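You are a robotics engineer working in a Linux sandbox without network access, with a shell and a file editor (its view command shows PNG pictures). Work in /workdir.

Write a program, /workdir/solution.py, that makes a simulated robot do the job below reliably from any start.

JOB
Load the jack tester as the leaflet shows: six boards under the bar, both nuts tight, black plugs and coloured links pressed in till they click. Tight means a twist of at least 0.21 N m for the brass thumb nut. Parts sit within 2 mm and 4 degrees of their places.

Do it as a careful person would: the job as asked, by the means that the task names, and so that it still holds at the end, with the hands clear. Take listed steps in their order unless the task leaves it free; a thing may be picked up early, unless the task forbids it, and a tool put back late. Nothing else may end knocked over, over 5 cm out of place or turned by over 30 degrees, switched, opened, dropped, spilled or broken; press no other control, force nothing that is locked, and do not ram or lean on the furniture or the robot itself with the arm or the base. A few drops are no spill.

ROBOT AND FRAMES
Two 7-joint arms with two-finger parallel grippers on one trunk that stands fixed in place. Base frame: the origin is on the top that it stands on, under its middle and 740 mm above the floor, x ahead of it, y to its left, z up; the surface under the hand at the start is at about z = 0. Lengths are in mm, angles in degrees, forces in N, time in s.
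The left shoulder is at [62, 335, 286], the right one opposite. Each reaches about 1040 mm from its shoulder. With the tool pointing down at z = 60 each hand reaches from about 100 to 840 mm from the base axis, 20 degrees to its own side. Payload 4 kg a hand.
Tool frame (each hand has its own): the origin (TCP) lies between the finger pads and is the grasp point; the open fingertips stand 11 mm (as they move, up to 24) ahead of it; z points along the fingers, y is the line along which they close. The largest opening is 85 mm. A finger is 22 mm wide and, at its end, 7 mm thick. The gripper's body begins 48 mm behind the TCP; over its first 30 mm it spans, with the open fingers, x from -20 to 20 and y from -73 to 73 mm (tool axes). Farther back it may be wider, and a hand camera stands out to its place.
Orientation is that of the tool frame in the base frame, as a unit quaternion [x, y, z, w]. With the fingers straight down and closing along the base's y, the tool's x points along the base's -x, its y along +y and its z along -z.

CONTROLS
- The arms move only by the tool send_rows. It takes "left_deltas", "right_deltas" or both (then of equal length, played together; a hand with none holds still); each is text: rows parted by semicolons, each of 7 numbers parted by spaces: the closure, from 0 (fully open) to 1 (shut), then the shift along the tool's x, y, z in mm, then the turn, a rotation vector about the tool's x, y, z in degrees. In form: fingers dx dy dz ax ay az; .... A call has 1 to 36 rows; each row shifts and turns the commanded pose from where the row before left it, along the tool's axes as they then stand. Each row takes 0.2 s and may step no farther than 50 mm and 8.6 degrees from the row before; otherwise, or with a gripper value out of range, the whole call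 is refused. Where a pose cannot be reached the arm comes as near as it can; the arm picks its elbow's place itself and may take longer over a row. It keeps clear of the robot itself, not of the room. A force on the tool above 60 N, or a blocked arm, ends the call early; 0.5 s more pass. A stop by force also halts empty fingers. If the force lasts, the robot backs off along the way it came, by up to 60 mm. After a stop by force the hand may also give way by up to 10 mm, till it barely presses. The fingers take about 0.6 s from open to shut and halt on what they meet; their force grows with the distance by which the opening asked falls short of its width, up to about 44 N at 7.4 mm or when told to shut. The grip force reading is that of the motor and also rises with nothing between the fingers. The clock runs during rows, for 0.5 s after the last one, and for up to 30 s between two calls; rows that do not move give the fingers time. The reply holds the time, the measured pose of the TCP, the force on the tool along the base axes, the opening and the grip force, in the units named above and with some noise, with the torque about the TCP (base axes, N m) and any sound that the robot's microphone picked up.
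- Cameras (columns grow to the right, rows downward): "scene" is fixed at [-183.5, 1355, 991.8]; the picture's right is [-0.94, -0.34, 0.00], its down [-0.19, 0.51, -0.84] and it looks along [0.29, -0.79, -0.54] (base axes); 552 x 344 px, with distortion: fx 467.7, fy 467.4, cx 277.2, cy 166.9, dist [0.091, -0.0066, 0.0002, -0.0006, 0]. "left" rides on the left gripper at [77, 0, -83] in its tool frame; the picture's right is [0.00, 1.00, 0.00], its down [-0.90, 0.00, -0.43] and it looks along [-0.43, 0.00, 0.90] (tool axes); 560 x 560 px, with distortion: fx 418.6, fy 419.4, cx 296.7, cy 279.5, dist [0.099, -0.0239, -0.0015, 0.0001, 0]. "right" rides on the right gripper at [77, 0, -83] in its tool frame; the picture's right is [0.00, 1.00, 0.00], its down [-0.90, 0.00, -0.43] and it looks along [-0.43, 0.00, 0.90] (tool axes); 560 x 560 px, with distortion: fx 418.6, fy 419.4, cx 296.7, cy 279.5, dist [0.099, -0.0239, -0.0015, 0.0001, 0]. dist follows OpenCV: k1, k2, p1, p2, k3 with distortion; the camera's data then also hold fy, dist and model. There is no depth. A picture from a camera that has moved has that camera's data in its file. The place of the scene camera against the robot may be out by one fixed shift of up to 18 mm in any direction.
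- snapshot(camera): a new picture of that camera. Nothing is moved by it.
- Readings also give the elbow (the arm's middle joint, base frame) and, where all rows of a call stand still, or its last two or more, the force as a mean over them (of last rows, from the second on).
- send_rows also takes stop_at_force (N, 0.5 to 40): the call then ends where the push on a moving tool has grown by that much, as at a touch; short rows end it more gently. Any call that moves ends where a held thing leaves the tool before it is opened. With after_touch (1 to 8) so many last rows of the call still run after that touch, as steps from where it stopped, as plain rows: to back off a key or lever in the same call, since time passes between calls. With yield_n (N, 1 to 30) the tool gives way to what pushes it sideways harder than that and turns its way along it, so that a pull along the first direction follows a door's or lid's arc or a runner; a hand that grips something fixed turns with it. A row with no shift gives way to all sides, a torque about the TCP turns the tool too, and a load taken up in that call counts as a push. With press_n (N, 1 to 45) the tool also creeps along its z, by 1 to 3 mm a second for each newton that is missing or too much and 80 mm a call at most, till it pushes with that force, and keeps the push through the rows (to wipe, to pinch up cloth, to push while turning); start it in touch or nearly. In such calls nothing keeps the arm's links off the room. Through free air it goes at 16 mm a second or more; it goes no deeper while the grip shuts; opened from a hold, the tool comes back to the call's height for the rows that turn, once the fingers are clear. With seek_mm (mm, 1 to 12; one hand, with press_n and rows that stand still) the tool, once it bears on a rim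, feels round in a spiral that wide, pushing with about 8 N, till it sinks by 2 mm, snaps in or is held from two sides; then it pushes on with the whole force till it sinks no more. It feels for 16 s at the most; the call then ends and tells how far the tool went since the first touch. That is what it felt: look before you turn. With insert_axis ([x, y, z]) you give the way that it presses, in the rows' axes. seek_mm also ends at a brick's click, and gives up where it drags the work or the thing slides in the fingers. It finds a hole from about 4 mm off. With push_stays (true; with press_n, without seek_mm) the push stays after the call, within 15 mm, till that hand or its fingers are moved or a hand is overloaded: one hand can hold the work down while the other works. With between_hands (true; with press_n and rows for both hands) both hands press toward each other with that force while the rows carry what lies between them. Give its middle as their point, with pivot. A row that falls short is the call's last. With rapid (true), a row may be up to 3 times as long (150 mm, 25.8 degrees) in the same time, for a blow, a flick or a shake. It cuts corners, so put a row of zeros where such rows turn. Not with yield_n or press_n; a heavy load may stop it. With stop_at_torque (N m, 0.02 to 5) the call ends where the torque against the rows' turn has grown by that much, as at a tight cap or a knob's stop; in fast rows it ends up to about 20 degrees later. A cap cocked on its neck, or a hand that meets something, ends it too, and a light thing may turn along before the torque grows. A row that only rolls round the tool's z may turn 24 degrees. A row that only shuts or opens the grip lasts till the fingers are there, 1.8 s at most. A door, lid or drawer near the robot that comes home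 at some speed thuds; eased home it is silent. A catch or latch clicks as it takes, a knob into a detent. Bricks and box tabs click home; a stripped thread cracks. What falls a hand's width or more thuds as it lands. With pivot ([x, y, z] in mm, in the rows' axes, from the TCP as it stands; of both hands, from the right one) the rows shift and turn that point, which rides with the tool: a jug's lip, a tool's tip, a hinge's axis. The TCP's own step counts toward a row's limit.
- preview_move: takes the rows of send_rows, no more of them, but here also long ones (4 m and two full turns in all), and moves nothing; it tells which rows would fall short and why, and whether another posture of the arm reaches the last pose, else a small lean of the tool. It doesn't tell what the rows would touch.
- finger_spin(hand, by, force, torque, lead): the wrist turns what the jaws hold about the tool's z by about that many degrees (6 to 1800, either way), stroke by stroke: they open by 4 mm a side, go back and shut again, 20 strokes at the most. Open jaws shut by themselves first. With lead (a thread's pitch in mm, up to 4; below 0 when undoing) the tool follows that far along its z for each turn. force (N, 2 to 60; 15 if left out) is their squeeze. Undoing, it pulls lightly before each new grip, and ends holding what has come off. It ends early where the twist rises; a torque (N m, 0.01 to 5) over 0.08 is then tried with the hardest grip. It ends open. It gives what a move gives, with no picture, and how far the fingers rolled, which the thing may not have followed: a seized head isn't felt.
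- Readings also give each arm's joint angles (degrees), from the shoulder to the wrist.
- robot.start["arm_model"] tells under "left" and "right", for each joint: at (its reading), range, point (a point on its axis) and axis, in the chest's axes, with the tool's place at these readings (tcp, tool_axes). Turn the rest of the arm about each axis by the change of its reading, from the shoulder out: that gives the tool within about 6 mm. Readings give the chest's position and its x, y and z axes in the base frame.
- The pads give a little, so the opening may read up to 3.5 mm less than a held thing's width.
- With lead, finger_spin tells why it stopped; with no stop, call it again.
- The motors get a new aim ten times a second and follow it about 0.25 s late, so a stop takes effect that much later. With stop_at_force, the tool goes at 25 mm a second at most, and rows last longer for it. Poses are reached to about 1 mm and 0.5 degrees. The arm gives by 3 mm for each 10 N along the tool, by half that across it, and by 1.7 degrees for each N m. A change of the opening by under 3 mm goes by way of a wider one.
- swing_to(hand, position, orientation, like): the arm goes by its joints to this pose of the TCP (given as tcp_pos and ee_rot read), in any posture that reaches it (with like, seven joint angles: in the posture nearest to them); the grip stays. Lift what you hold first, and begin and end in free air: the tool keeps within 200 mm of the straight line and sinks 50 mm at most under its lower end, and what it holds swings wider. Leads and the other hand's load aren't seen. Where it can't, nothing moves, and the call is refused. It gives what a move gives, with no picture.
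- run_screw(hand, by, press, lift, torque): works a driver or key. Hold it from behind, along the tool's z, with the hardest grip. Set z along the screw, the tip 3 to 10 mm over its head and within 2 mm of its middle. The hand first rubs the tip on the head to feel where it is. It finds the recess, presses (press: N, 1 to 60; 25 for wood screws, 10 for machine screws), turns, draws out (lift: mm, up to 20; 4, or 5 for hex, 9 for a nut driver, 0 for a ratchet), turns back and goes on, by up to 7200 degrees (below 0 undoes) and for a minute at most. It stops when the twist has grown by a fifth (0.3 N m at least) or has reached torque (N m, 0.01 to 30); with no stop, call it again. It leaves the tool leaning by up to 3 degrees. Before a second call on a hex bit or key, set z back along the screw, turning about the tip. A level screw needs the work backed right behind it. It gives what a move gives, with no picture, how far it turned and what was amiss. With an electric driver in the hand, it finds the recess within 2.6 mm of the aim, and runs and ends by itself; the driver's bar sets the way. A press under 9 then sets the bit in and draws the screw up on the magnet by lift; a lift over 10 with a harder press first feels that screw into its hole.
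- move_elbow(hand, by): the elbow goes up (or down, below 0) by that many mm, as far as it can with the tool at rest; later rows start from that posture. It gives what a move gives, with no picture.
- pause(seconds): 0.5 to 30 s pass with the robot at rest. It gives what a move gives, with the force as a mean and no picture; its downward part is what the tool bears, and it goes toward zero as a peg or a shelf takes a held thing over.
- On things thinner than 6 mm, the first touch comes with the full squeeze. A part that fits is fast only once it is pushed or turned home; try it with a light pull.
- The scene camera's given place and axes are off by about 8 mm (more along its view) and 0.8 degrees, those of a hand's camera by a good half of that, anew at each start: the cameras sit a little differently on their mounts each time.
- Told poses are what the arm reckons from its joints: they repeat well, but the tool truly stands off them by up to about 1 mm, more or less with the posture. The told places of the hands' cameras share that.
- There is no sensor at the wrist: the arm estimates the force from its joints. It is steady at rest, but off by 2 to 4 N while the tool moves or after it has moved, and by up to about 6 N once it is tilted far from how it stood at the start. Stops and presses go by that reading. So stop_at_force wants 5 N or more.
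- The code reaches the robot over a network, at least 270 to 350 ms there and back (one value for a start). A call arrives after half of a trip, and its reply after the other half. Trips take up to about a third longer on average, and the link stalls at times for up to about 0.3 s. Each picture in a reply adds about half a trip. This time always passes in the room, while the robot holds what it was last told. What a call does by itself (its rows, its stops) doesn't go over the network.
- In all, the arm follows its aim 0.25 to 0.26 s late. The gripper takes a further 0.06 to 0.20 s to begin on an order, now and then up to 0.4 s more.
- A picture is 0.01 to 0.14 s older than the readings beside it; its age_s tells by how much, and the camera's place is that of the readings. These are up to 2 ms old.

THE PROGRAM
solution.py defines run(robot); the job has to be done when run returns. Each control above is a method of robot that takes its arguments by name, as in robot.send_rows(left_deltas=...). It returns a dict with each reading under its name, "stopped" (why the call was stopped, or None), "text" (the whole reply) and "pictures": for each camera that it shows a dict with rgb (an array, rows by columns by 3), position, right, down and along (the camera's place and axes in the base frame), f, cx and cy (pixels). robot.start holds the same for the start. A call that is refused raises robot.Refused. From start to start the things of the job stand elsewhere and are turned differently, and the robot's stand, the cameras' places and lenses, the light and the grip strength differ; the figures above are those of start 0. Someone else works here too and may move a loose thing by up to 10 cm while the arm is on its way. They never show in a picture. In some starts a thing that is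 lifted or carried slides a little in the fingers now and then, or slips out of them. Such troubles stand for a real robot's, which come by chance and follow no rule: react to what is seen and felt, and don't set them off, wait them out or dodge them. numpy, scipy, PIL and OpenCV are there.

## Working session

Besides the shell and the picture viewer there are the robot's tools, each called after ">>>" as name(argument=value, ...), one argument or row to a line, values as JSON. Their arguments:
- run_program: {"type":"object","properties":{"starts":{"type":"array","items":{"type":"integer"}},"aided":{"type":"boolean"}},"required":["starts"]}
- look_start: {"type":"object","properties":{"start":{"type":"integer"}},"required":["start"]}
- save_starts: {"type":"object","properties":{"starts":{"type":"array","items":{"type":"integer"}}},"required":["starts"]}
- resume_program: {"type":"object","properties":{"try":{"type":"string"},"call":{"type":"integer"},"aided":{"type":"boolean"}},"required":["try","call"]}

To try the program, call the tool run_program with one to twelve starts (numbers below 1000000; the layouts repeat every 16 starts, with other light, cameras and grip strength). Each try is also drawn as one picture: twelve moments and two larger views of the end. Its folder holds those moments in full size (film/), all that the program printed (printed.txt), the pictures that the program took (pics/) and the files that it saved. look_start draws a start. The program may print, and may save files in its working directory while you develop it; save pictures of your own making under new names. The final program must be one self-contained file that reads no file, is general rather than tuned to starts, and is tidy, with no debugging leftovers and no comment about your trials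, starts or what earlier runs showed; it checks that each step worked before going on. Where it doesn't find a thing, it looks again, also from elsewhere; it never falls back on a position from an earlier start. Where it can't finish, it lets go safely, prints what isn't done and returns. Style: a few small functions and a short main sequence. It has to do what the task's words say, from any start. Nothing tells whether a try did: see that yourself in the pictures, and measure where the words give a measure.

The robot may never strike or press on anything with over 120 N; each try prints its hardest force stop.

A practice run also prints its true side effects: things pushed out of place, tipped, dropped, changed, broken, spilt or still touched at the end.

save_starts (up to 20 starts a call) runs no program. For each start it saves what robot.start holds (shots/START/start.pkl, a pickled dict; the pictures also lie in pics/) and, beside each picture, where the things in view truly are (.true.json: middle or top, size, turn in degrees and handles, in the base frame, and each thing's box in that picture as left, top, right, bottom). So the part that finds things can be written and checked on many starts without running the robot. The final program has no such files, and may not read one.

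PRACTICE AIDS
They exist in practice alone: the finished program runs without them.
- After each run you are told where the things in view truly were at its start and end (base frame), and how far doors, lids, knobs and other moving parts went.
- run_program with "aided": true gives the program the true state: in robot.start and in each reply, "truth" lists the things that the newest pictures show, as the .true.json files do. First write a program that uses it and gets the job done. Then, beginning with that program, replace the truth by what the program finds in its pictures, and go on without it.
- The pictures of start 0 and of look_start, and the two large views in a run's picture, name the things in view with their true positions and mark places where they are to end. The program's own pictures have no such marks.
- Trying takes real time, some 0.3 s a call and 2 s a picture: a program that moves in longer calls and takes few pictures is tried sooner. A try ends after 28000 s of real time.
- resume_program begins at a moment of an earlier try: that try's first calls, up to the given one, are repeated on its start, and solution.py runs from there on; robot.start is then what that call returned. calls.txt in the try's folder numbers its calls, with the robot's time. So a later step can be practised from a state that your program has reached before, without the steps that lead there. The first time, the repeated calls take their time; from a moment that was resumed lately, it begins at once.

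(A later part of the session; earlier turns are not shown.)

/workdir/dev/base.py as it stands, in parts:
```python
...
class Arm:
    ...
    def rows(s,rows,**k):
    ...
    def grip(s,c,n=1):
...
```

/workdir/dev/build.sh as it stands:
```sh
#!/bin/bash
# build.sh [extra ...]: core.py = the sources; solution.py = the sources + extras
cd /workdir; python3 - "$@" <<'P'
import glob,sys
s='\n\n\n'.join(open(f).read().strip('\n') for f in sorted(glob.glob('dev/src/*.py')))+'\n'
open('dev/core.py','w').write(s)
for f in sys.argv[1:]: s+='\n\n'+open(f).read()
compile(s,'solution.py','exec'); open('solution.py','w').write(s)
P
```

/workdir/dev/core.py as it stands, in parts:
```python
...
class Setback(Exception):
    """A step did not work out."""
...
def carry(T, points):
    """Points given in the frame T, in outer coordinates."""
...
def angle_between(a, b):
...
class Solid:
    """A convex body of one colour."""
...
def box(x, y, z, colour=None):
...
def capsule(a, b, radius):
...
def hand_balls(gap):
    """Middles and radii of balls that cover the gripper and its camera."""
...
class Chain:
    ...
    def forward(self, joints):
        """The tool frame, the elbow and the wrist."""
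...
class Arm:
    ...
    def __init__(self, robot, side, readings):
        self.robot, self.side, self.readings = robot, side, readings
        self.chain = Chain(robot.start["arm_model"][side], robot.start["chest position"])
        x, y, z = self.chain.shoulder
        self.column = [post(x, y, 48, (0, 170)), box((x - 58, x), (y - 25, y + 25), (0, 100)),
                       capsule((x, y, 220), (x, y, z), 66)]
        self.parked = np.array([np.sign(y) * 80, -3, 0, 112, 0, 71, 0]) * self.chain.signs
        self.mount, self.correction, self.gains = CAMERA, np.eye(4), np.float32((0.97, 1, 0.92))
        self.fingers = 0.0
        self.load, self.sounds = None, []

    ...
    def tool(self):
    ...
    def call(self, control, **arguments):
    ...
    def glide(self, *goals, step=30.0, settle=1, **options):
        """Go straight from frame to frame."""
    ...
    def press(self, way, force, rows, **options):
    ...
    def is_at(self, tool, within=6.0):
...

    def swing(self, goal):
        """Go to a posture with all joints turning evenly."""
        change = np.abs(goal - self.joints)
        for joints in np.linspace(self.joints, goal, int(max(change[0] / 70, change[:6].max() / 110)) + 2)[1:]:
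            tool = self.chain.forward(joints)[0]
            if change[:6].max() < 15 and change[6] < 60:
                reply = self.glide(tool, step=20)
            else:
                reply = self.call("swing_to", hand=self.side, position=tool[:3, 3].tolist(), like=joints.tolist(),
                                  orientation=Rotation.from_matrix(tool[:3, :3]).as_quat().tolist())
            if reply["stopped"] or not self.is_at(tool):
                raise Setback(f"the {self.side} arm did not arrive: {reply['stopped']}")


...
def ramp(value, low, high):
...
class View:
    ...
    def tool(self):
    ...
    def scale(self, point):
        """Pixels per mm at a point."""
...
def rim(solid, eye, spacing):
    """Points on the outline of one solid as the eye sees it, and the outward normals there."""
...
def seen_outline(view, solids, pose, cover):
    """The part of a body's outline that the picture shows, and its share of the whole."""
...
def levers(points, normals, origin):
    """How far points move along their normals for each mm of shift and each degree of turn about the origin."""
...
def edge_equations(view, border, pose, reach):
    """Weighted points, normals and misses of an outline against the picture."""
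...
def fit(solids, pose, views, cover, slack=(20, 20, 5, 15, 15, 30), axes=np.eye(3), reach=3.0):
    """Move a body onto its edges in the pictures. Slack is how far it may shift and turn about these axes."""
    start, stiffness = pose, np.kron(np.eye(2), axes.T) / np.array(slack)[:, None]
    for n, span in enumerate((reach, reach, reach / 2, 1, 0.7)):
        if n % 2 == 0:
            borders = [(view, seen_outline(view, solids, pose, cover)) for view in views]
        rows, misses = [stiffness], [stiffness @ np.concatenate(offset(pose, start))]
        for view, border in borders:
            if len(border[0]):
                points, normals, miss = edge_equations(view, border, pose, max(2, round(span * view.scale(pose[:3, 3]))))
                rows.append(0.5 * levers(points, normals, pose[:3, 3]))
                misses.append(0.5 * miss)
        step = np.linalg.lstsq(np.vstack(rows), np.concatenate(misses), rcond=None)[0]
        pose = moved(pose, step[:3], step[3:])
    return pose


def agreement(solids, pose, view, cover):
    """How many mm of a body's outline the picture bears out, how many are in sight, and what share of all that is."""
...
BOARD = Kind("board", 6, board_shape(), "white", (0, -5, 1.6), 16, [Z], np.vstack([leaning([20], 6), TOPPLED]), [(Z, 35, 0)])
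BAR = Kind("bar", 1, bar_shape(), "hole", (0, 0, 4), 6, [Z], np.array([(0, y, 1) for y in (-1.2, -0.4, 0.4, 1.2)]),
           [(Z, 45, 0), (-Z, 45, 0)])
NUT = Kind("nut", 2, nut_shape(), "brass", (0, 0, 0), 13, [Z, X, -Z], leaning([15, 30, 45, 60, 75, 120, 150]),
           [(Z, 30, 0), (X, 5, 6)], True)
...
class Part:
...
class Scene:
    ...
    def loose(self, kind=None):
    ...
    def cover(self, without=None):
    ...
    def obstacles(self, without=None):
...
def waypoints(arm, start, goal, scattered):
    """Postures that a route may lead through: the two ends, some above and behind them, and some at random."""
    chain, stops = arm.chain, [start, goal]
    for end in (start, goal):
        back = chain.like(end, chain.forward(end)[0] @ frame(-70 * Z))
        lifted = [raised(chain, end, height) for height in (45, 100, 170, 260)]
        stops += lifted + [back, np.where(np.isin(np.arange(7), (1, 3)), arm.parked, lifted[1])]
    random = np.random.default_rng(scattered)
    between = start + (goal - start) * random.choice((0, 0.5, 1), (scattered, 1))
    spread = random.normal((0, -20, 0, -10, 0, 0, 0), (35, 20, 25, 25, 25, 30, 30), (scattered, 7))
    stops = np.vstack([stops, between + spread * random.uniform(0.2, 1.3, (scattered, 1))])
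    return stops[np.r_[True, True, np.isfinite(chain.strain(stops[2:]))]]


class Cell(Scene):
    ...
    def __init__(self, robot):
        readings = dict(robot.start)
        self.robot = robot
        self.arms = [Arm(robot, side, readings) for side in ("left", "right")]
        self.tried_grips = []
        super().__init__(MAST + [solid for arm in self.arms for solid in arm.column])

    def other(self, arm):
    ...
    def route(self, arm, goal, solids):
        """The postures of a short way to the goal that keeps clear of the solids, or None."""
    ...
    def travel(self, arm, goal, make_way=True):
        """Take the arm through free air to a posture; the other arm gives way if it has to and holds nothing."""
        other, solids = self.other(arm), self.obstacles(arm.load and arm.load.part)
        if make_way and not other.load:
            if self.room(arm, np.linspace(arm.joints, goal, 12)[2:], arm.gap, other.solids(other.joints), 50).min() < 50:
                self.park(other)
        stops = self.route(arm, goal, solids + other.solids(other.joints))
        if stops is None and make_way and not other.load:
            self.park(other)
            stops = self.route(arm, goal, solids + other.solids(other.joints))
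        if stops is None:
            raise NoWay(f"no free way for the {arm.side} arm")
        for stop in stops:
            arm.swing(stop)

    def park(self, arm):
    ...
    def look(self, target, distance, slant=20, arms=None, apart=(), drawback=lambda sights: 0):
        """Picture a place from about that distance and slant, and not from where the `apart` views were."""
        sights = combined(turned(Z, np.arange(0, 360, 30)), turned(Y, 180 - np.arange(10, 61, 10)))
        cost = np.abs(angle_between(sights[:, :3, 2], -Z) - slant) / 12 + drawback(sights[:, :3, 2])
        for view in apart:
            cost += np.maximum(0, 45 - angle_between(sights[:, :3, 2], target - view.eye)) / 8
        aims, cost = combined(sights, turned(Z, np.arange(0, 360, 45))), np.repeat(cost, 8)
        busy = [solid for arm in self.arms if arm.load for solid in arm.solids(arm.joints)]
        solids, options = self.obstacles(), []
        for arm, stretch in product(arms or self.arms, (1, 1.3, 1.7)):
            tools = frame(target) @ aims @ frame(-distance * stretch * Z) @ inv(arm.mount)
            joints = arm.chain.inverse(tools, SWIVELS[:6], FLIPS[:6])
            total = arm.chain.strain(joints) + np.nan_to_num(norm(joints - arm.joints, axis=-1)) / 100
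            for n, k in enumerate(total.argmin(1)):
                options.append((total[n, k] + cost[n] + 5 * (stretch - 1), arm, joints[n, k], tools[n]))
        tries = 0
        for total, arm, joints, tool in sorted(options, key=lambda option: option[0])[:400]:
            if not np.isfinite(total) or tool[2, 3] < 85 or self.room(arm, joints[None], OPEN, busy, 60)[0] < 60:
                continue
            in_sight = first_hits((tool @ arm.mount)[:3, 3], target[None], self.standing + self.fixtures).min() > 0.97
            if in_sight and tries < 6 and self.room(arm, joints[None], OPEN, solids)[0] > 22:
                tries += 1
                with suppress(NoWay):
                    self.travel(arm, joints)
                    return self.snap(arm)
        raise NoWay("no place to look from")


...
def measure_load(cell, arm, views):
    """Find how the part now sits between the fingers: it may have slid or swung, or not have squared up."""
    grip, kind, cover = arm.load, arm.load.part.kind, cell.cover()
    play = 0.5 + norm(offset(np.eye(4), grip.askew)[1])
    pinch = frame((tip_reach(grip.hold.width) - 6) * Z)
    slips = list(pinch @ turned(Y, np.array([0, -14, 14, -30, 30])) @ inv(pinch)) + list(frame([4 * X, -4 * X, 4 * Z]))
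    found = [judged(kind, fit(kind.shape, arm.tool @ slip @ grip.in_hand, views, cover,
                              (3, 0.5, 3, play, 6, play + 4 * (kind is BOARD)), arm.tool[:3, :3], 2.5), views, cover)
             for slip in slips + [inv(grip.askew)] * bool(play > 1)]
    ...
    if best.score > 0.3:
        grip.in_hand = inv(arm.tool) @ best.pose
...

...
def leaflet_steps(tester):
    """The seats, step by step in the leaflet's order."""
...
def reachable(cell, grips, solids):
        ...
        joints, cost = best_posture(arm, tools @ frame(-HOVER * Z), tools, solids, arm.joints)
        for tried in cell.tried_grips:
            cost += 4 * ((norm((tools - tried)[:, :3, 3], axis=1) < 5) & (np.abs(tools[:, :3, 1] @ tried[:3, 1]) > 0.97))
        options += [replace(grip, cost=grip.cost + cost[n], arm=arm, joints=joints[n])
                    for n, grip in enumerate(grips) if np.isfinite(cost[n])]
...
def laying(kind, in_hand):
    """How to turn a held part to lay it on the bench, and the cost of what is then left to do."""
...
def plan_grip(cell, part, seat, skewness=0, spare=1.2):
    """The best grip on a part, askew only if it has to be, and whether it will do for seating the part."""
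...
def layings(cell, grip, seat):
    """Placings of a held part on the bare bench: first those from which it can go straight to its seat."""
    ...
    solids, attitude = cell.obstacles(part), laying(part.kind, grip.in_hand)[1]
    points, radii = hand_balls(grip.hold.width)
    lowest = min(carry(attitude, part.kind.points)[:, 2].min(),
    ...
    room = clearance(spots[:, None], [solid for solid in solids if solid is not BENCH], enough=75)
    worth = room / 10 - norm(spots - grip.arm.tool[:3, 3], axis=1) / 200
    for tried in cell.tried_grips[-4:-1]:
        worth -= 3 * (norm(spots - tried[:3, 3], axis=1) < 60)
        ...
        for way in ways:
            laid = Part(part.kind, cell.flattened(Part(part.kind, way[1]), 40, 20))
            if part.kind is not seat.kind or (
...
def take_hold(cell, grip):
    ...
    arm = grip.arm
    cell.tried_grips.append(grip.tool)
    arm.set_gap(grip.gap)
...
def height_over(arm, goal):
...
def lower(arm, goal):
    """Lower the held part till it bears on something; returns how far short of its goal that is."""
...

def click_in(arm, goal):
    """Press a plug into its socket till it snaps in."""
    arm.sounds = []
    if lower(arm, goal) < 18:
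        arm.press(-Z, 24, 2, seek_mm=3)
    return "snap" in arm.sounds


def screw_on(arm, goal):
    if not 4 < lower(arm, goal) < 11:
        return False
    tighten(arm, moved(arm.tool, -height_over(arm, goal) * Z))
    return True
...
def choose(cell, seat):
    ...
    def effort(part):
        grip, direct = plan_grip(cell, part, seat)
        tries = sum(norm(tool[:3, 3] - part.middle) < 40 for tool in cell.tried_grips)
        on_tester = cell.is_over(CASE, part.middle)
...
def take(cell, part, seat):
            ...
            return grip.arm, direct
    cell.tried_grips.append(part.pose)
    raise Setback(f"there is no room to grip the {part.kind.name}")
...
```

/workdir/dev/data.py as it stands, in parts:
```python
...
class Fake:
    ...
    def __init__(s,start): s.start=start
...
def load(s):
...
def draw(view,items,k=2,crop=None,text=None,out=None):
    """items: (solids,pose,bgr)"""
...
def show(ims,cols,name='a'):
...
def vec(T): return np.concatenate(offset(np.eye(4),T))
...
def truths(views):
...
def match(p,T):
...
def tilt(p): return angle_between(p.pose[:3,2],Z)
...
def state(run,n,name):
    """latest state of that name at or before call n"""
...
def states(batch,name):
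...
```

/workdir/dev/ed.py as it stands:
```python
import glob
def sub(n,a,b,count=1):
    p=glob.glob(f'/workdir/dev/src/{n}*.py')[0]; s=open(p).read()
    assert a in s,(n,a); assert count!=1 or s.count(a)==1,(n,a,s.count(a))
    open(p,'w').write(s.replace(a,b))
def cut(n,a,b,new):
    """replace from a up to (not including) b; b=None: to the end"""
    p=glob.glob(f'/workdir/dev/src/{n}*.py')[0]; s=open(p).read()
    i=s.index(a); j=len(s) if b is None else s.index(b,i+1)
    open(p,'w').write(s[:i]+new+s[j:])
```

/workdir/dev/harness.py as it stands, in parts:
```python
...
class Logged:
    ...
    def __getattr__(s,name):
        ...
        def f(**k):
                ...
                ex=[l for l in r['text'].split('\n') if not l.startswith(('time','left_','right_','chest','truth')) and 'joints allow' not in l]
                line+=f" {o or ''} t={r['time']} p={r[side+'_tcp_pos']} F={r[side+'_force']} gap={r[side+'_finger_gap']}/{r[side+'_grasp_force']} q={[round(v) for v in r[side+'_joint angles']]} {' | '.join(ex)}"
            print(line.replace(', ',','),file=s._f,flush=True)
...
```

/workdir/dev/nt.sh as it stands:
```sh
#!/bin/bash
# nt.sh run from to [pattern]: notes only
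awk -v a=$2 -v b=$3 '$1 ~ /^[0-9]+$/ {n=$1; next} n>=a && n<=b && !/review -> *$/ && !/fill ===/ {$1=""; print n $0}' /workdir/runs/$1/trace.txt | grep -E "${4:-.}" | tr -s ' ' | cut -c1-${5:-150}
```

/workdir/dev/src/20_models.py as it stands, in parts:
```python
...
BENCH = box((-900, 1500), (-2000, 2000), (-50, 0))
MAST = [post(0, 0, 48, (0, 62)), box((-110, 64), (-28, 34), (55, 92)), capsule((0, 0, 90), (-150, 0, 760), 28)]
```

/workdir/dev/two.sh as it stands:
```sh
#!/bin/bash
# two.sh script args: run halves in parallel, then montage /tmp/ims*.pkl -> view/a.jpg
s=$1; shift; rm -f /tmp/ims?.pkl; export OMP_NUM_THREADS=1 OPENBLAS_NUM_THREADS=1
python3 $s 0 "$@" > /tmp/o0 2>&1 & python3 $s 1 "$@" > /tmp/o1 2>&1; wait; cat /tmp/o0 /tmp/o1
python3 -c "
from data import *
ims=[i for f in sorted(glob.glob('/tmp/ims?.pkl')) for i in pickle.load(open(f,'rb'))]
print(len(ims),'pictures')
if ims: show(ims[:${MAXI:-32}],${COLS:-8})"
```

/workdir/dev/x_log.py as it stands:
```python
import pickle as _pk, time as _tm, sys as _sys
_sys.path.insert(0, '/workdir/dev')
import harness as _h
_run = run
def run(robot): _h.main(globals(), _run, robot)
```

View /workdir/view/a.jpg

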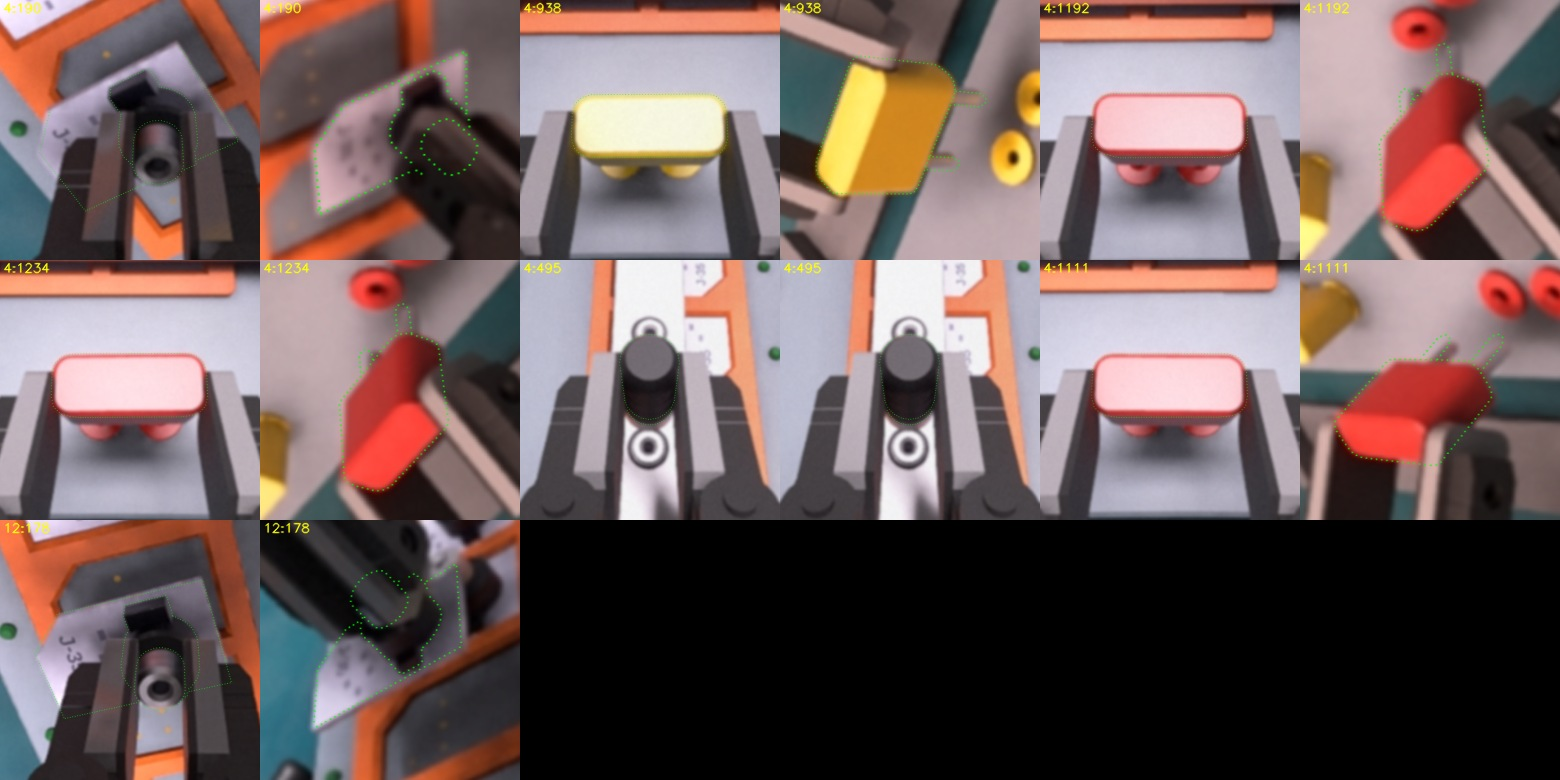

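```bash
cd /workdir/dev && cat > t_a.py <<'E'
from data import *
import core
ee=core.edge_equations
def eq(view,border,pose,reach):
    p,n,m=ee(view,border,pose,reach); k=2/view.scale(pose[:3,3]); return p,n*k,m*k
for i,(tag,(cell,arm,views)) in enumerate(states('014','measure_load')):
    if i%2!=int(sys.argv[1]): continue
    k=arm.load.part.kind
    if k in (BAR,NUT,BOARD): continue
    prior=arm.tool@arm.load.in_hand; cover=cell.cover()
    t,d=match(Part(k,prior),truths(views[::-1]))
    def f(p): return f"t{angle_between(p[:3,2],Z):.0f} d{norm((p[:3,3]-t['centre'])[:2]):.1f} "+'/'.join(f"{a/max(b,1):.2f}"[1:] for a,b,_ in [agreement(k.shape,p,v,cover) for v in views])
    o=[f(prior)]
    for e in (ee,eq):
        core.edge_equations=e
        for s in (0.1,6): o.append(f(fit(k.shape,prior,views,cover,(3,.5,3,.5,s,.5),arm.tool[:3,:3],2.5)))
    print(tag,k.name[:3],arm.load.hold.width,'true',t['tilt'],' | '.join(o))
E
./two.sh t_a.py
```

```text
4:470 plu 13 true 1 t0 d0.9 .57/.24 | t0 d0.6 .81/.63 | t1 d0.6 .82/.65 | t0 d0.6 .80/.64 | t1 d0.6 .78/.65
4:530 plu 13 true 1 t0 d0.4 .77/.40 | t0 d0.5 .83/.75 | t1 d0.5 .82/.77 | t0 d0.5 .83/.76 | t1 d0.5 .82/.76
4:667 plu 13 true 0 t0 d1.3 .61/.62 | t0 d1.0 .73/.66 | t1 d1.0 .73/.65 | t0 d1.0 .73/.66 | t1 d1.0 .73/.65
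Traceback (most recent call last):
  File "/workdir/dev/t_a.py", line 13, in <module>
    o=[f(prior)]
       ~^^^^^^^
  File "/workdir/dev/t_a.py", line 12, in f
    def f(p): return f"t{angle_between(p[:3,2],Z):.0f} d{norm((p[:3,3]-t['centre'])[:2]):.1f} "+'/'.join(f"{a/max(b,1):.2f}"[1:] for a,b,_ in [agreement(k.shape,p,v,cover) for v in views])
                                                                       ~^^^^^^^^^^
TypeError: 'NoneType' object is not subscriptable
4:495 plu 13 true 0 t0 d0.9 .30 | t0 d1.4 .32 | t5 d1.0 .33 | t0 d0.9 .30 | t5 d1.0 .33
4:588 plu 13 true 0 t0 d1.7 .60/.46 | t0 d1.0 .75/.60 | t1 d0.9 .75/.59 | t0 d1.0 .75/.60 | t1 d1.0 .77/.58
4:728 plu 13 true 0 t0 d2.1 .35/.37 | t0 d0.7 .91/.77 | t1 d0.7 .89/.76 | t0 d0.8 .89/.76 | t1 d0.8 .88/.77
Traceback (most recent call last):
  File "/workdir/dev/t_a.py", line 13, in <module>
    o=[f(prior)]
       ~^^^^^^^
  File "/workdir/dev/t_a.py", line 12, in f
    def f(p): return f"t{angle_between(p[:3,2],Z):.0f} d{norm((p[:3,3]-t['centre'])[:2]):.1f} "+'/'.join(f"{a/max(b,1):.2f}"[1:] for a,b,_ in [agreement(k.shape,p,v,cover) for v in views])
                                                                       ~^^^^^^^^^^
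TypeError: 'NoneType' object is not subscriptable
0 pictures
```

```bash
cd /workdir/dev && sed -i 's/    if k in (BAR,NUT,BOARD): continue/    if k in (BAR,NUT,BOARD,PLUG): continue/; s/^    def f(p)/    if t is None: continue\n    def f(p)/' t_a.py && ./two.sh t_a.py; ./nt.sh 014_start4 740 830
```

```text
4:938 yel 33 true 1 t0 d0.4 .67/.32 | t0 d0.2 .65/.79 | t6 d1.6 .00/.74 | t0 d0.2 .64/.80 | t4 d1.1 .81/.78
4:989 red 33 true 8 t0 d0.6 .86/.55 | t0 d0.6 .91/.57 | t2 d0.1 .92/.60 | t0 d0.1 .91/.66 | t1 d0.0 .91/.64
4:1070 red 33 true 0 t0 d1.1 .06/.58 | t0 d0.6 .04/.89 | t0 d0.5 .05/.89 | t0 d0.6 .04/.89 | t1 d0.5 .05/.89
4:1124 red 33 true 8 t0 d2.1 .93/.17 | t0 d1.8 .86/.43 | t4 d0.6 .58/.67 | t0 d1.8 .82/.43 | t0 d1.7 .80/.43
4:1192 red 33 true 1 t0 d1.2 .04/.88 | t0 d1.2 .05/.89 | t5 d1.2 .29/.65 | t0 d1.2 .07/.89 | t1 d1.1 .06/.87
4:1234 red 33 true 0 t0 d0.4 .06/.84 | t0 d0.4 .06/.87 | t5 d1.1 .35/.66 | t0 d0.4 .06/.88 | t1 d0.3 .06/.89
4:982 red 33 true 0 t0 d0.1 .99/.86 | t0 d0.4 .00/.93 | t1 d0.4 .99/.91 | t0 d0.5 .99/.93 | t1 d0.5 .98/.93
4:999 red 33 true 11 t0 d0.5 .68/.46 | t0 d1.5 .88/.44 | t6 d0.5 .92/.52 | t0 d0.5 .60/.62 | t4 d0.1 .88/.64
4:1111 red 33 true 1 t0 d0.5 .37/.41 | t0 d0.5 .08/.88 | t5 d1.4 .39/.61 | t0 d0.6 .08/.87 | t0 d0.6 .09/.87
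4:1182 red 33 true 1 t0 d1.8 .07/.30 | t0 d0.9 .06/.78 | t2 d0.6 .06/.83 | t0 d0.7 .15/.83 | t2 d0.4 .05/.85
4:1205 red 33 true 12 t0 d2.9 .82/.17 | t0 d3.1 .91/.32 | t2 d2.5 .66/.38 | t0 d2.9 .83/.37 | t1 d2.5 .66/.40
0 pictures
748 is_seated -> True
748 is_seated -> True
748 is_seated -> True
748 is_seated -> True
748 is_seated -> True
748 is_seated -> True
757 take bluelink[90,-115,19]t1s0.86
757 take_hold right w33 gap45 cost5.7 tilt18 skew[12. 0.] at[ 410.1 -223.2 55.4]
775 measure_load -> blue link lean15 nv2 s0.71 [-1.2 4.6 -0.7 -7.8 -7.7 1.5]
785 measure_load -> blue link lean10 nv2 s0.67 [-0.1 0.2 -0. -0.1 -0.7 0.1]
787 lower -> [ 0.4 0. 15.3 0.1 0. -0.1]
788 click_in -> False [-3.4 0.1 6.3 -0.1 1. -1.6]
799 measure_load -> blue link lean10 nv2 s0.71 [-0.4 -0.3 0.5 0.3 0.6 -1.4]
804 lower -> [ 0.2 0.8 14.5 0.1 -0. -0.2]
805 click_in -> False [ 0.2 -0.2 14.1 0.5 -0.2 -1.7]
807 PRINT Trying again: the blue link did not go in.
807 lay_down
819 review -> -bluelink[-160,20,20]t0s0.00 +bluelink[-161,3,6]t93s0.80
819 take bluelink[-161,3,6]t93s0.80
819 take_hold left w33 gap43 cost2.5 tilt3 skew[0. 0.] at[ 154.5 -114.1 25.4]
```

```bash
cd /workdir/dev && python3 - <<'E'
from ed import *
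sub('45','''        for view, border in borders:
            if len(border[0]):
                points, normals, miss = edge_equations(view, border, pose, max(2, round(span * view.scale(pose[:3, 3]))))
                rows.append(0.5 * levers(points, normals, pose[:3, 3]))
                misses.append(0.5 * miss)
''','''        for view, scale, border in zip(views, scales, borders):
            if len(border[0]):
                points, normals, miss = edge_equations(view, border, pose, max(2, round(span * scale)))
                rows.append(0.5 * min(scales) / scale * levers(points, normals, pose[:3, 3]))
                misses.append(0.5 * min(scales) / scale * miss)
''')
sub('45','''            borders = [(view, seen_outline(view, solids, pose, cover)) for view in views]''','''            borders = [seen_outline(view, solids, pose, cover) for view in views]''')
sub('45','''    for n, span in enumerate((reach, reach''','''    scales = [view.scale(pose[:3, 3]) for view in views]
    for n, span in enumerate((reach, reach''')
sub('65','np.array([0, -14, 14, -30, 30])','np.array([0, -7, 7, -15, 15, -28, 28])')
E
./build.sh dev/x_log.py; COLS=6 ./two.sh t_load.py 014 | tr -s ' '
```

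```text
4:190 board w11 nv2 true t1 prior [0.7 -0.9 -0.6] t0 fit [-0.2 -2.3 -3.1] t2 s0.71
4:989 link w33 nv2 true t8 prior [-0.6 0.1 -0.2] t0 fit [1.3 0.2 0.8] t8 s0.95
{'oard': (np.int64(1), 6), 'bar': (np.int64(0), 2), 'nut': (np.int64(0), 1), 'plug': (np.int64(0), 3), 'link': (np.int64(1), 6)}
4:495 plug w13 nv1 true t0 prior [-0.1 -0.9 1.1] t0 fit [0.1 -0.2 0. ] t3 s0.52
4:999 link w33 nv2 true t11 prior [-0.5 -0.1 -0.1] t0 fit [1.4 0. 0.6] t11 s0.95
12:178 board w11 nv2 true t0 prior [-0.2 1.1 2. ] t0 fit [-0.1 1.5 0.8] t2 s0.54
{'oard': (np.int64(1), 7), 'bar': (np.int64(0), 1), 'nut': (np.int64(0), 2), 'plug': (np.int64(1), 3), 'link': (np.int64(1), 5)}
10 pictures
```

View /workdir/view/a.jpg

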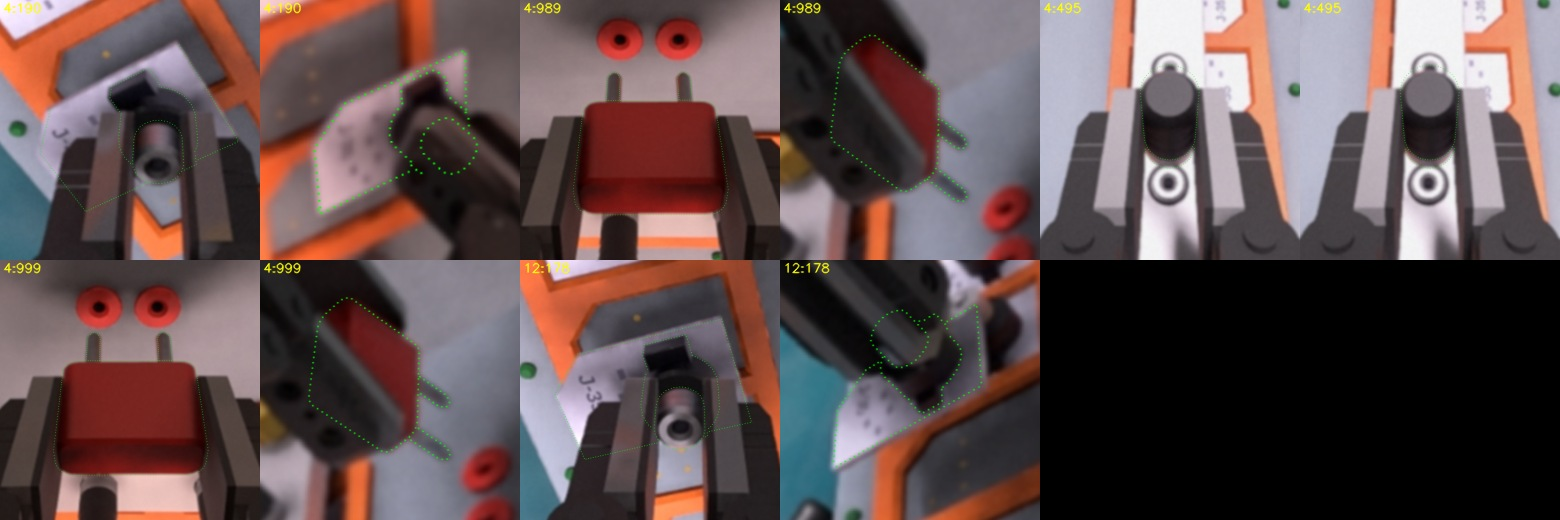

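```bash
cd /workdir/dev && python3 - <<'E'
from ed import *
sub('65','(3, 0.5, 3, play, 6, play + 4 * (kind is BOARD))','(0.6, 0.3, 0.6, play, 2, play + 4 * (kind is BOARD))')
sub('60','target - view.eye)) / 8','target - view.eye)) / 5')
E
./build.sh dev/x_log.py; ALL=1 COLS=6 ./two.sh t_load.py 014 | tr -s ' ' | grep -vE "link|plug"
```

```text
4:66 board w11 nv2 true t0 prior [-0.6 -0.7 0.2] t0 fit [0. -0.6 0.1] t1 s0.52
4:124 board w11 nv2 true t1 prior [1. -0.8 0. ] t0 fit [0.8 -0.5 0.1] t0 s0.50
4:190 board w11 nv2 true t1 prior [0.7 -0.9 -0.6] t0 fit [0.7 -0.8 -0.9] t0 s0.39
4:314 bar w26 nv2 true t11 prior [-0.2 0.2 -0. ] t0 fit [-0.2 -0. -0.3] t11 s0.61
4:357 nut w28 nv2 true t1 prior [-0. -0.6 -0.1] t0 fit [0.1 -0.4 -0.4] t0 s0.81
12:96 board w11 nv2 true t0 prior [0.6 0.3 0. ] t0 fit [0.5 0.4 0.3] t0 s0.48
12:144 board w11 nv2 true t2 prior [0.4 -0.6 -0.2] t0 fit [0.3 0. 0.1] t1 s0.44
12:208 board w11 nv2 true t1 prior [0.4 0.4 0.2] t0 fit [0.4 0.3 0.5] t0 s0.52
12:285 bar w26 nv2 true t0 prior [-0. 0. 0.3] t0 fit [0.1 0.1 -0.1] t0 s0.71
4:94 board w11 nv2 true t1 prior [0.5 0.2 -0.3] t0 fit [0.5 0.2 -0.3] t0 s0.59
4:155 board w11 nv2 true t1 prior [0.2 0.2 0.3] t0 fit [0.1 0.2 0.1] t0 s0.52
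4:222 board w11 nv2 true t1 prior [0.3 -0.4 -0. ] t0 fit [0.2 -0.4 -0.1] t1 s0.65
4:319 bar w26 nv2 true t1 prior [-0. 0.3 0.2] t0 fit [0.1 0.3 -0.1] t1 s0.73
4:412 nut w28 nv2 true t1 prior [0.1 0.5 0.6] t0 fit [0.4 0.4 0.4] t1 s0.86
12:61 board w11 nv2 true t1 prior [-0.3 -0. -0.2] t0 fit [-0.3 -0.1 -0.2] t0 s0.69
12:128 board w11 nv2 true t2 prior [0.3 -0.7 -0.3] t0 fit [0.2 -0.7 -0. ] t1 s0.30
12:178 board w11 nv2 true t0 prior [-0.2 1.1 2. ] t0 fit [-0.1 1.2 1.1] t1 s0.52
12:249 board w11 nv2 true t1 prior [0.9 -1. 1. ] t0 fit [0.3 -0.1 0.2] t1 s0.70
12:325 nut w28 nv2 true t0 prior [-0.5 0.3 0.6] t0 fit [-0.5 0.2 0.2] t0 s0.74
72 pictures
```

```bash
cd /workdir/dev && ./nt.sh 014_start4 230 330; cat > t_a.py <<'E'
from data import *
cell,arm,seat=state('014_start4',256,'lay_down')
g=arm.load; part=g.part
print(vec(g.in_hand),vec(part.pose),angle_between(arm.tool[:3,2],-Z))
c,att=laying(part.kind,g.in_hand); print(c,vec(att))
solids=cell.obstacles(part)
points, radii = hand_balls(g.hold.width)
print(carry(att, part.kind.points)[:, 2].min(),(carry(att @ inv(g.in_hand), points)[:, 2] - radii).min() - 1, angle_between((att@inv(g.in_hand))[:3,2],-Z))
print(len(list(layings(cell,g,seat))))
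print(arm.chain.limits.T)
E
python3 t_a.py
```

```text
230 is_seated -> True
230 audit
239 is_seated -> True
239 is_seated -> True
239 is_seated -> True
239 is_seated -> True
239 is_seated -> True
239 is_seated -> True
243 take bar[168,-55,12]t47s0.77
243 take_hold left w8 gap22 cost10.3 tilt19 skew[-24. 0.] at[ 474.7 -159.4 35. ]
258 lay_down
258 PRINT Trying again: there is no way to put the bar down.
258 lay_down
266 take bar[161,-58,10]t44s0.68
266 take_hold left w8 gap22 cost11.0 tilt22 skew[-24. 0.] at[ 465. -162.9 36.7]
275 lay_down
275 PRINT Trying again: there is no way to put the bar down.
275 lay_down
283 take bar[158,-53,14]t46s0.66
283 take_hold left w8 gap22 cost9.4 tilt20 skew[-24. 0.] at[ 465.4 -157.5 35.4]
290 lay_down
290 PRINT Trying again: there is no way to put the bar down.
290 lay_down
298 review -> -bar[159,-55,17]t69s0.00 +bar[154,-59,16]t32s0.95
298 take bar[154,-59,16]t32s0.95
298 take_hold left w26 gap32 cost5.7 tilt24 skew[12. 0.] at[ 474.2 -140.3 34.5]
314 measure_load -> bar lean15 nv2 s0.63 [ 0.6 0.2 0.6 -10.1 0.8 -1.3]
319 measure_load -> bar lean18 nv2 s0.72 [ 0.2 -0. 0.4 -1.1 -0.3 -0. ]
322 lower -> [-0. 0.3 -0.4 0.1 0.3 -0.2]
322 set_in -> True [-0. 0.3 -0.4 0.1 0.3 -0.2]
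327 is_seated -> True
327 auditTraceback (most recent call last):
  File "/workdir/dev/t_a.py", line 2, in <module>
    cell,arm,seat=state('014_start4',256,'lay_down')
                  ~~~~~^^^^^^^^^^^^^^^^^^^^^^^^^^^^^
  File "/workdir/dev/data.py", line 72, in state
    return harness.load(max((f for f in fs if num(f)<=n),key=num),vars(core))
                        ~~~^^^^^^^^^^^^^^^^^^^^^^^^^^^^^^^^^^^^^^
ValueError: max() iterable argument is empty
```

```bash
cd /workdir/dev && sed -i "s/256,'lay/258,'lay/" t_a.py && cat >> t_a.py <<'E'
ims=[]
for n in (243,266,298):
    cell,part,seat=state('014_start4',n,'take')
    print([t for t in truths(part.views) if 'bar' in t['name']])
    for v in part.views[:2]: ims.append(draw(v,[(part.kind.shape,part.pose,(0,255,0))],k=2,text=f'{n}',out=520))
show(ims[::2]+ims[1::2],3)
E
python3 t_a.py
```

```text
[-0.    1.81 24.27 90.   -0.   -0.  ] [ 480.89 -159.79   67.47  -54.55   56.15  -79.41] 19.05773652416646
7.7738591214181865 [  0.   0.   0. -29.  -0.   0.]
-9.626079829540704 -21.727248757640687 61.00000000000002
0
[[-175. -126. -175.    2. -175. -117. -175.]
 [ 175.  126.  175.  145.  175.  117.  175.]]
[{'name': 'clamp bar', 'centre': [483.0, -160.0, 12.0], 'size': [312.0, 26.0, 8.0], 'yaw': 88.0, 'tilt': 49, 'foot_top_z': [0.0, 25.0]}]
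[{'name': 'clamp bar', 'centre': [480.0, -160.0, 13.0], 'size': [312.0, 26.0, 8.0], 'yaw': 88.0, 'tilt': 62, 'foot_top_z': [0.0, 27.0]}]
[{'name': 'clamp bar', 'centre': [470.0, -164.0, 17.0], 'size': [312.0, 26.0, 8.0], 'yaw': 95.0, 'tilt': 33, 'foot_top_z': [5.0, 28.0]}]
```

View /workdir/view/a.jpg

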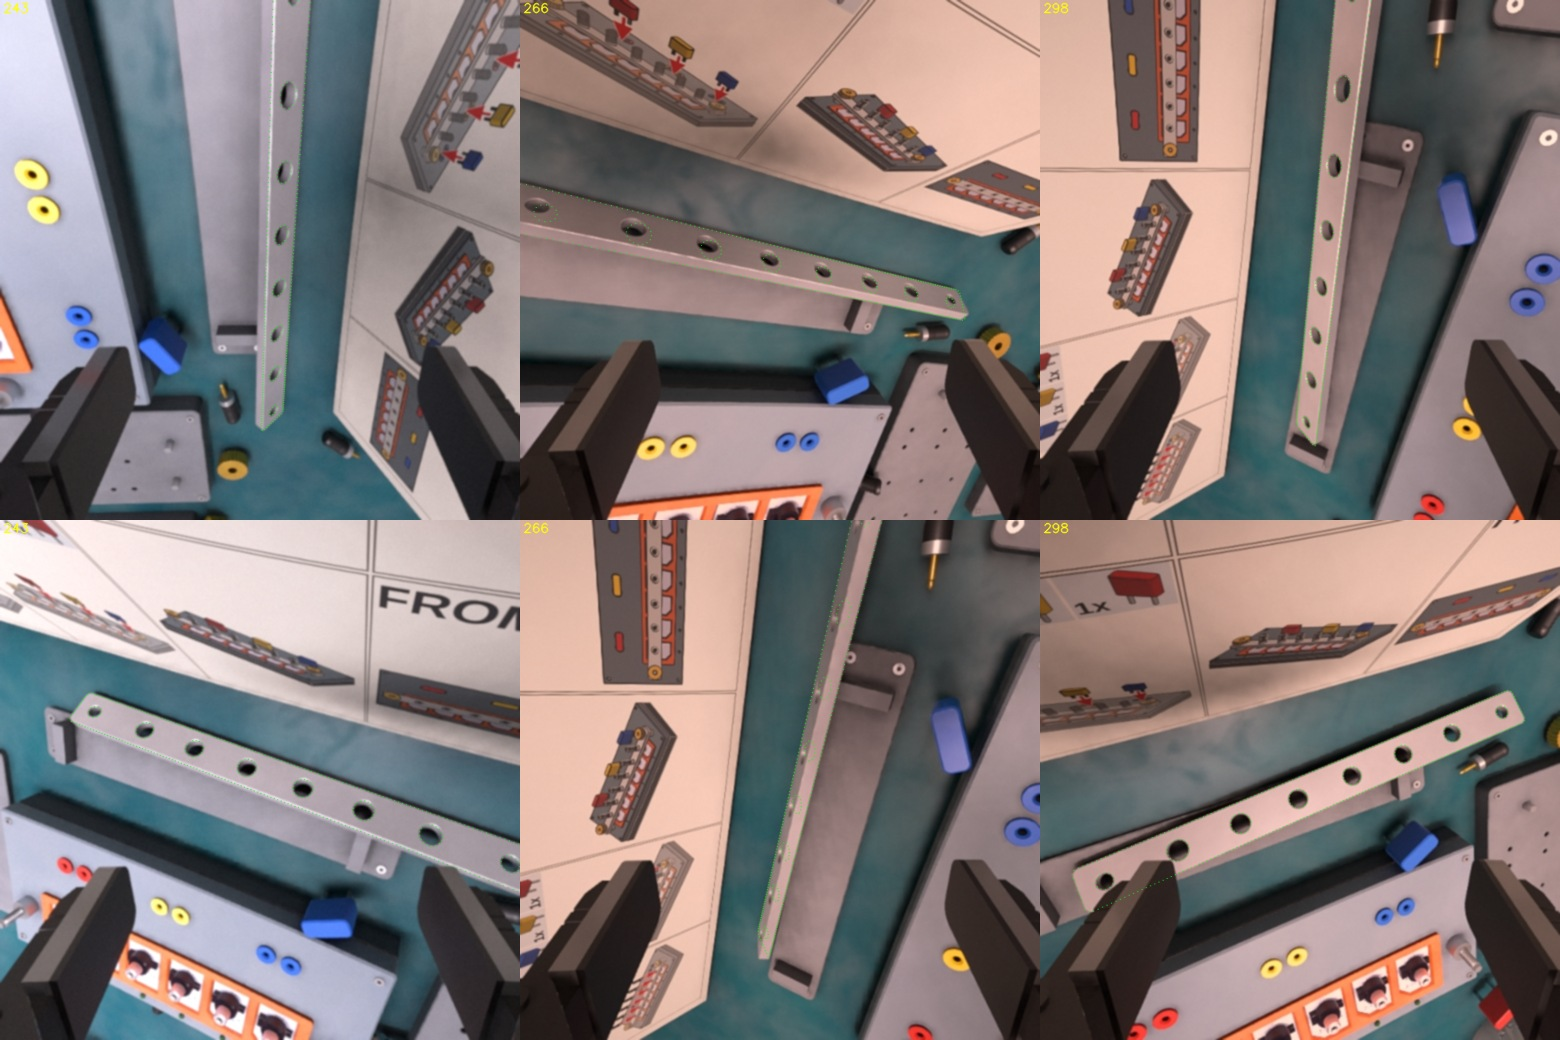

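```bash
cd /workdir/dev && python3 - <<'E'
from ed import *
# bar lay-down
sub('50','[(Z, 45, 0), (-Z, 45, 0)])','[(Z, 0, 0), (-Z, 0, 0)] + [(np.array(up), 0, 3) for up in product([0], (0.8, -0.8), (0.6, -0.6))])')
sub('70','points, radii = hand_balls(grip.hold.width)','points, radii = hand_balls(grip.hold.width + 8)')
sub('70','way[1]), 40, 20))','way[1]), 60, 20))')
sub('70','''    worth = room / 10 - norm(spots - grip.arm.tool[:3, 3], axis=1) / 200
    for tried in cell.tried_grips[-4:-1]:''','''    worth = room / 10 - norm(spots - grip.arm.tool[:3, 3], axis=1) / 200 - 4 * ramp(spots[:, 0], 200, 80)
    for _, tried in cell.tried_grips[-4:-1]:''')
sub('70','''        for tried in cell.tried_grips:
            cost += 4 * ((norm((tools - tried)[:, :3, 3], axis=1) < 5) & (np.abs(tools[:, :3, 1] @ tried[:3, 1]) > 0.97))
''','''        for tried_by, tried in cell.tried_grips:
            apart, alike = norm((tools - tried)[:, :3, 3], axis=1), np.abs(tools[:, :3, 1] @ tried[:3, 1]) > 0.97
            cost += 3 * alike * (apart < 5) + (tried_by is arm) * (apart < 30)
''')
sub('80','cell.tried_grips.append(grip.tool)','cell.tried_grips.append((arm, grip.tool))')
sub('90','cell.tried_grips.append(part.pose)','cell.tried_grips.append((None, part.pose))')
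sub('90','for tool in cell.tried_grips)','for _, tool in cell.tried_grips)')
# keep out from behind the robot
sub('20','''capsule((0, 0, 90), (-150, 0, 760), 28)]''','''capsule((0, 0, 90), (-150, 0, 760), 28)]
BEHIND = [box((-900, -330), (-2000, 2000), (0, 1500)),
          Solid([(x, y, z) for y in (-25, 25) for x, z in ((10, 0), (-330, 0), (-330, 1500))])]''')
sub('60','super().__init__(MAST + [','super().__init__(MAST + BEHIND + [')
sub('60','''the two ends, some above and behind them, and some at random."""
    chain, stops = arm.chain, [start, goal]''','''the two ends, some above and behind them, recent and random ones."""
    chain, stops = arm.chain, [start, goal] + arm.trail[-10:] * bool(scattered)''')
sub('60','''        for stop in stops:
            arm.swing(stop)''','''        for stop in stops:
            arm.trail.append(arm.joints)
            arm.swing(arm.joints, stop)''')
sub('30','self.load, self.sounds = None, []','self.load, self.sounds, self.trail = None, [], []')
cut('30','    def swing(self, goal):',None,'''    def swing(self, start, goal):
        """Go from one posture to another with all joints turning evenly, in halves if it cannot be done at once."""
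        change, tool, reply = np.abs(goal - start), self.chain.forward(goal)[0], None
        if change[:6].max() < 15 and change[6] < 60:
            reply = self.glide(tool, step=20)
        elif change[0] < 70 and change[:6].max() < 110:
            with suppress(NoWay):
                reply = self.call("swing_to", hand=self.side, position=tool[:3, 3].tolist(), like=goal.tolist(),
                                  orientation=Rotation.from_matrix(tool[:3, :3]).as_quat().tolist())
        if reply is None:
            self.swing(start, (start + goal) / 2)
            self.swing((start + goal) / 2, goal)
        elif reply["stopped"] or not self.is_at(tool):
            raise Setback(f"the {self.side} arm did not arrive: {reply['stopped']}")
''')
cut('80','def click_in','def screw_on','''def click_in(arm, goal):
    """Press a plug into its socket till it snaps in, feeling for the hole if its pin meets the rim."""
    arm.sounds, entered = [], arm.load.part.kind.pins - 3
    if entered < lower(arm, goal) < 18:
        arm.press(-Z, 24, 2, seek_mm=3)
        entered = 4.5
    if "snap" not in arm.sounds and height_over(arm, goal) < entered:
        arm.press(-Z, 24, 12)
    return "snap" in arm.sounds


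''')
E
./build.sh dev/x_log.py; cat t_route.py | head -40; grep -h -o "heard: [a-z ,]*" ../runs/01*/trace.txt | sort | uniq -c
cat > t_a.py <<'E'
from data import *
cell,arm,seat=state('014_start4',258,'lay_down')
cell.tried_grips=[(None,t) for t in cell.tried_grips]
g=arm.load; part=g.part
c,att=laying(part.kind,g.in_hand); print(c,vec(att))
t=time.time()
for w in islice(layings(cell,g,seat),6): print(round(w[0],1),vec(w[1]),w[2].round(),time.time()-t)
E
python3 t_a.py
```

```text
from data import *
for run,n in (('010_start4',65),('010_start10',142),('010_start11',281),('010_start5',334),('010_start7',1030),('010_start12',345)):
    cell=state(run,n,'fill' if '12' not in run else 'lay_down')[0]
    for a in cell.arms:
        o=cell.other(a); t=time.time()
        goal=np.r_[a.parked[:6],np.clip(a.joints[6],-150,150)]
        r=cell.route(a,goal,cell.obstacles(a.load and a.load.part)+o.solids(o.joints))
        print(run,a.side,None if r is None else len(r),'%.1f s'%(time.time()-t),end=' | ')
    print()
      6 heard: pop
     38 heard: snap
     22 heard: snap 
      2 heard: thud 
5.7217474411461 [  0.     0.     0.   -53.13   0.     0.  ]
1.7 [495.6  194.66  12.68 -51.88  13.9  -27.8 ] [ 42.  43.   0. 105.  48.  52. -49.] 0.08060669898986816
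2.4 [575.6  194.56  12.68  -0.   -80.5  161.  ] [  -7.   49.    0.   91.  -46.   56. -141.] 0.14777827262878418
1.7 [535.68 254.61  12.68 -51.88  13.9  -27.8 ] [ 33.  43.   0. 106.  53.  48. -46.] 0.1976008415222168
1.7 [475.73 294.69  12.68 -53.13  -0.    -0.  ] [ 29.  45.   0. 100.  37.  61. -55.] 0.2467796802520752
1.8 [395.73 294.79  12.68 -53.13  -0.    -0.  ] [ 35.  40.   0. 114.  37.  55. -64.] 0.29361987113952637
1.9 [315.73 294.9   12.68 -51.88 -13.9   27.8 ] [ 30.  40.   0. 113.  20.  61. -75.] 0.3644750118255615
```

```bash
cd /workdir/dev && cat > t_plan.py <<'E'
from data import *
seen=set()
for i,(tag,(cell,seats)) in enumerate(x for b in sys.argv[2:] for x in states(b,'fill') if x[0].split(':')[0] not in seen and not seen.add(x[0].split(':')[0])):
    if i%2!=int(sys.argv[1]): continue
    cell.tried_grips=[]; cell.standing=cell.standing+BEHIND
    for a in cell.arms: a.trail=[]; a.readings[a.side+'_joint angles']=a.parked
    S={s.kind:s for st in leaflet_steps(cell.tester) for s in st}; out=[]
    for p in cell.loose():
        t=time.time()
        for spare in (1.2,.2):
            g,d=plan_grip(cell,p,S[p.kind],4,spare)
            if g: break
        r=None
        if g:
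            g.arm.readings[g.arm.side+'_finger_gap']=g.gap; o=cell.other(g.arm)
            r=cell.route(g.arm,g.joints,cell.obstacles()+o.solids(o.joints))
        if not g or r is None or g.cost>9 or spare<1:
            out.append(f"{p.kind.name}{(p.pose-cell.tester)[:3,3].round().astype(int).tolist()}t{tilt(p):.0f}s{p.score:.2f} "+(f"{g.arm.side[0]} w{g.hold.width} c{g.cost:.0f} sp{spare} {'NOROUTE' if r is None else ''}" if g else 'NOGRIP')+f" {time.time()-t:.0f}s")
    print(tag,len(cell.loose()),' | '.join(out).replace(', ',','),flush=True)
E
time ./two.sh t_plan.py 014 010
```

```text
4:36 17 
0:33 17 
5:32 19 bar[-353,-193,17]t52s0.72 r w26 c7 sp1.2 NOROUTE 1s | plug[14,-331,6]t90s0.84 r w43 c11 sp0.2  4s
7:35 17 blue link[89,-336,15]t107s0.94 r w39 c9 sp1.2  0s | plug[68,-180,7]t90s0.79 r w43 c10 sp1.2  1s
10:35 18 plug[40,-358,6]t90s0.61 r w43 c9 sp0.2  3s
14:40 18 
12:36 17 plug[176,1,7]t92s0.71 r w13 c5 sp0.2  2s
2:33 18 
6:32 15 board[-228,212,0]t0s0.62 r w11 c2 sp1.2 NOROUTE 0s | red link[124,-242,7]t90s0.90 r w39 c9 sp1.2  0s | plug[-133,-394,5]t98s0.80 r w43 c10 sp1.2  1s | plug[84,-130,7]t90s0.73 r w43 c10 sp1.2  1s
8:34 18 plug[-36,-352,6]t90s0.87 r w43 c11 sp1.2  1s | plug[34,-335,6]t90s0.93 r w43 c10 sp1.2  1s | plug[-36,-185,6]t90s0.81 l w43 c9 sp1.2  0s
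11:34 18 plug[-90,-106,7]t90s0.72 r w43 c10 sp1.2  1s | plug[-37,-180,7]t90s0.77 r w43 c10 sp1.2  1s
0 pictures
real	0m22.986s
user	0m38.975s
sys	0m1.525s
```

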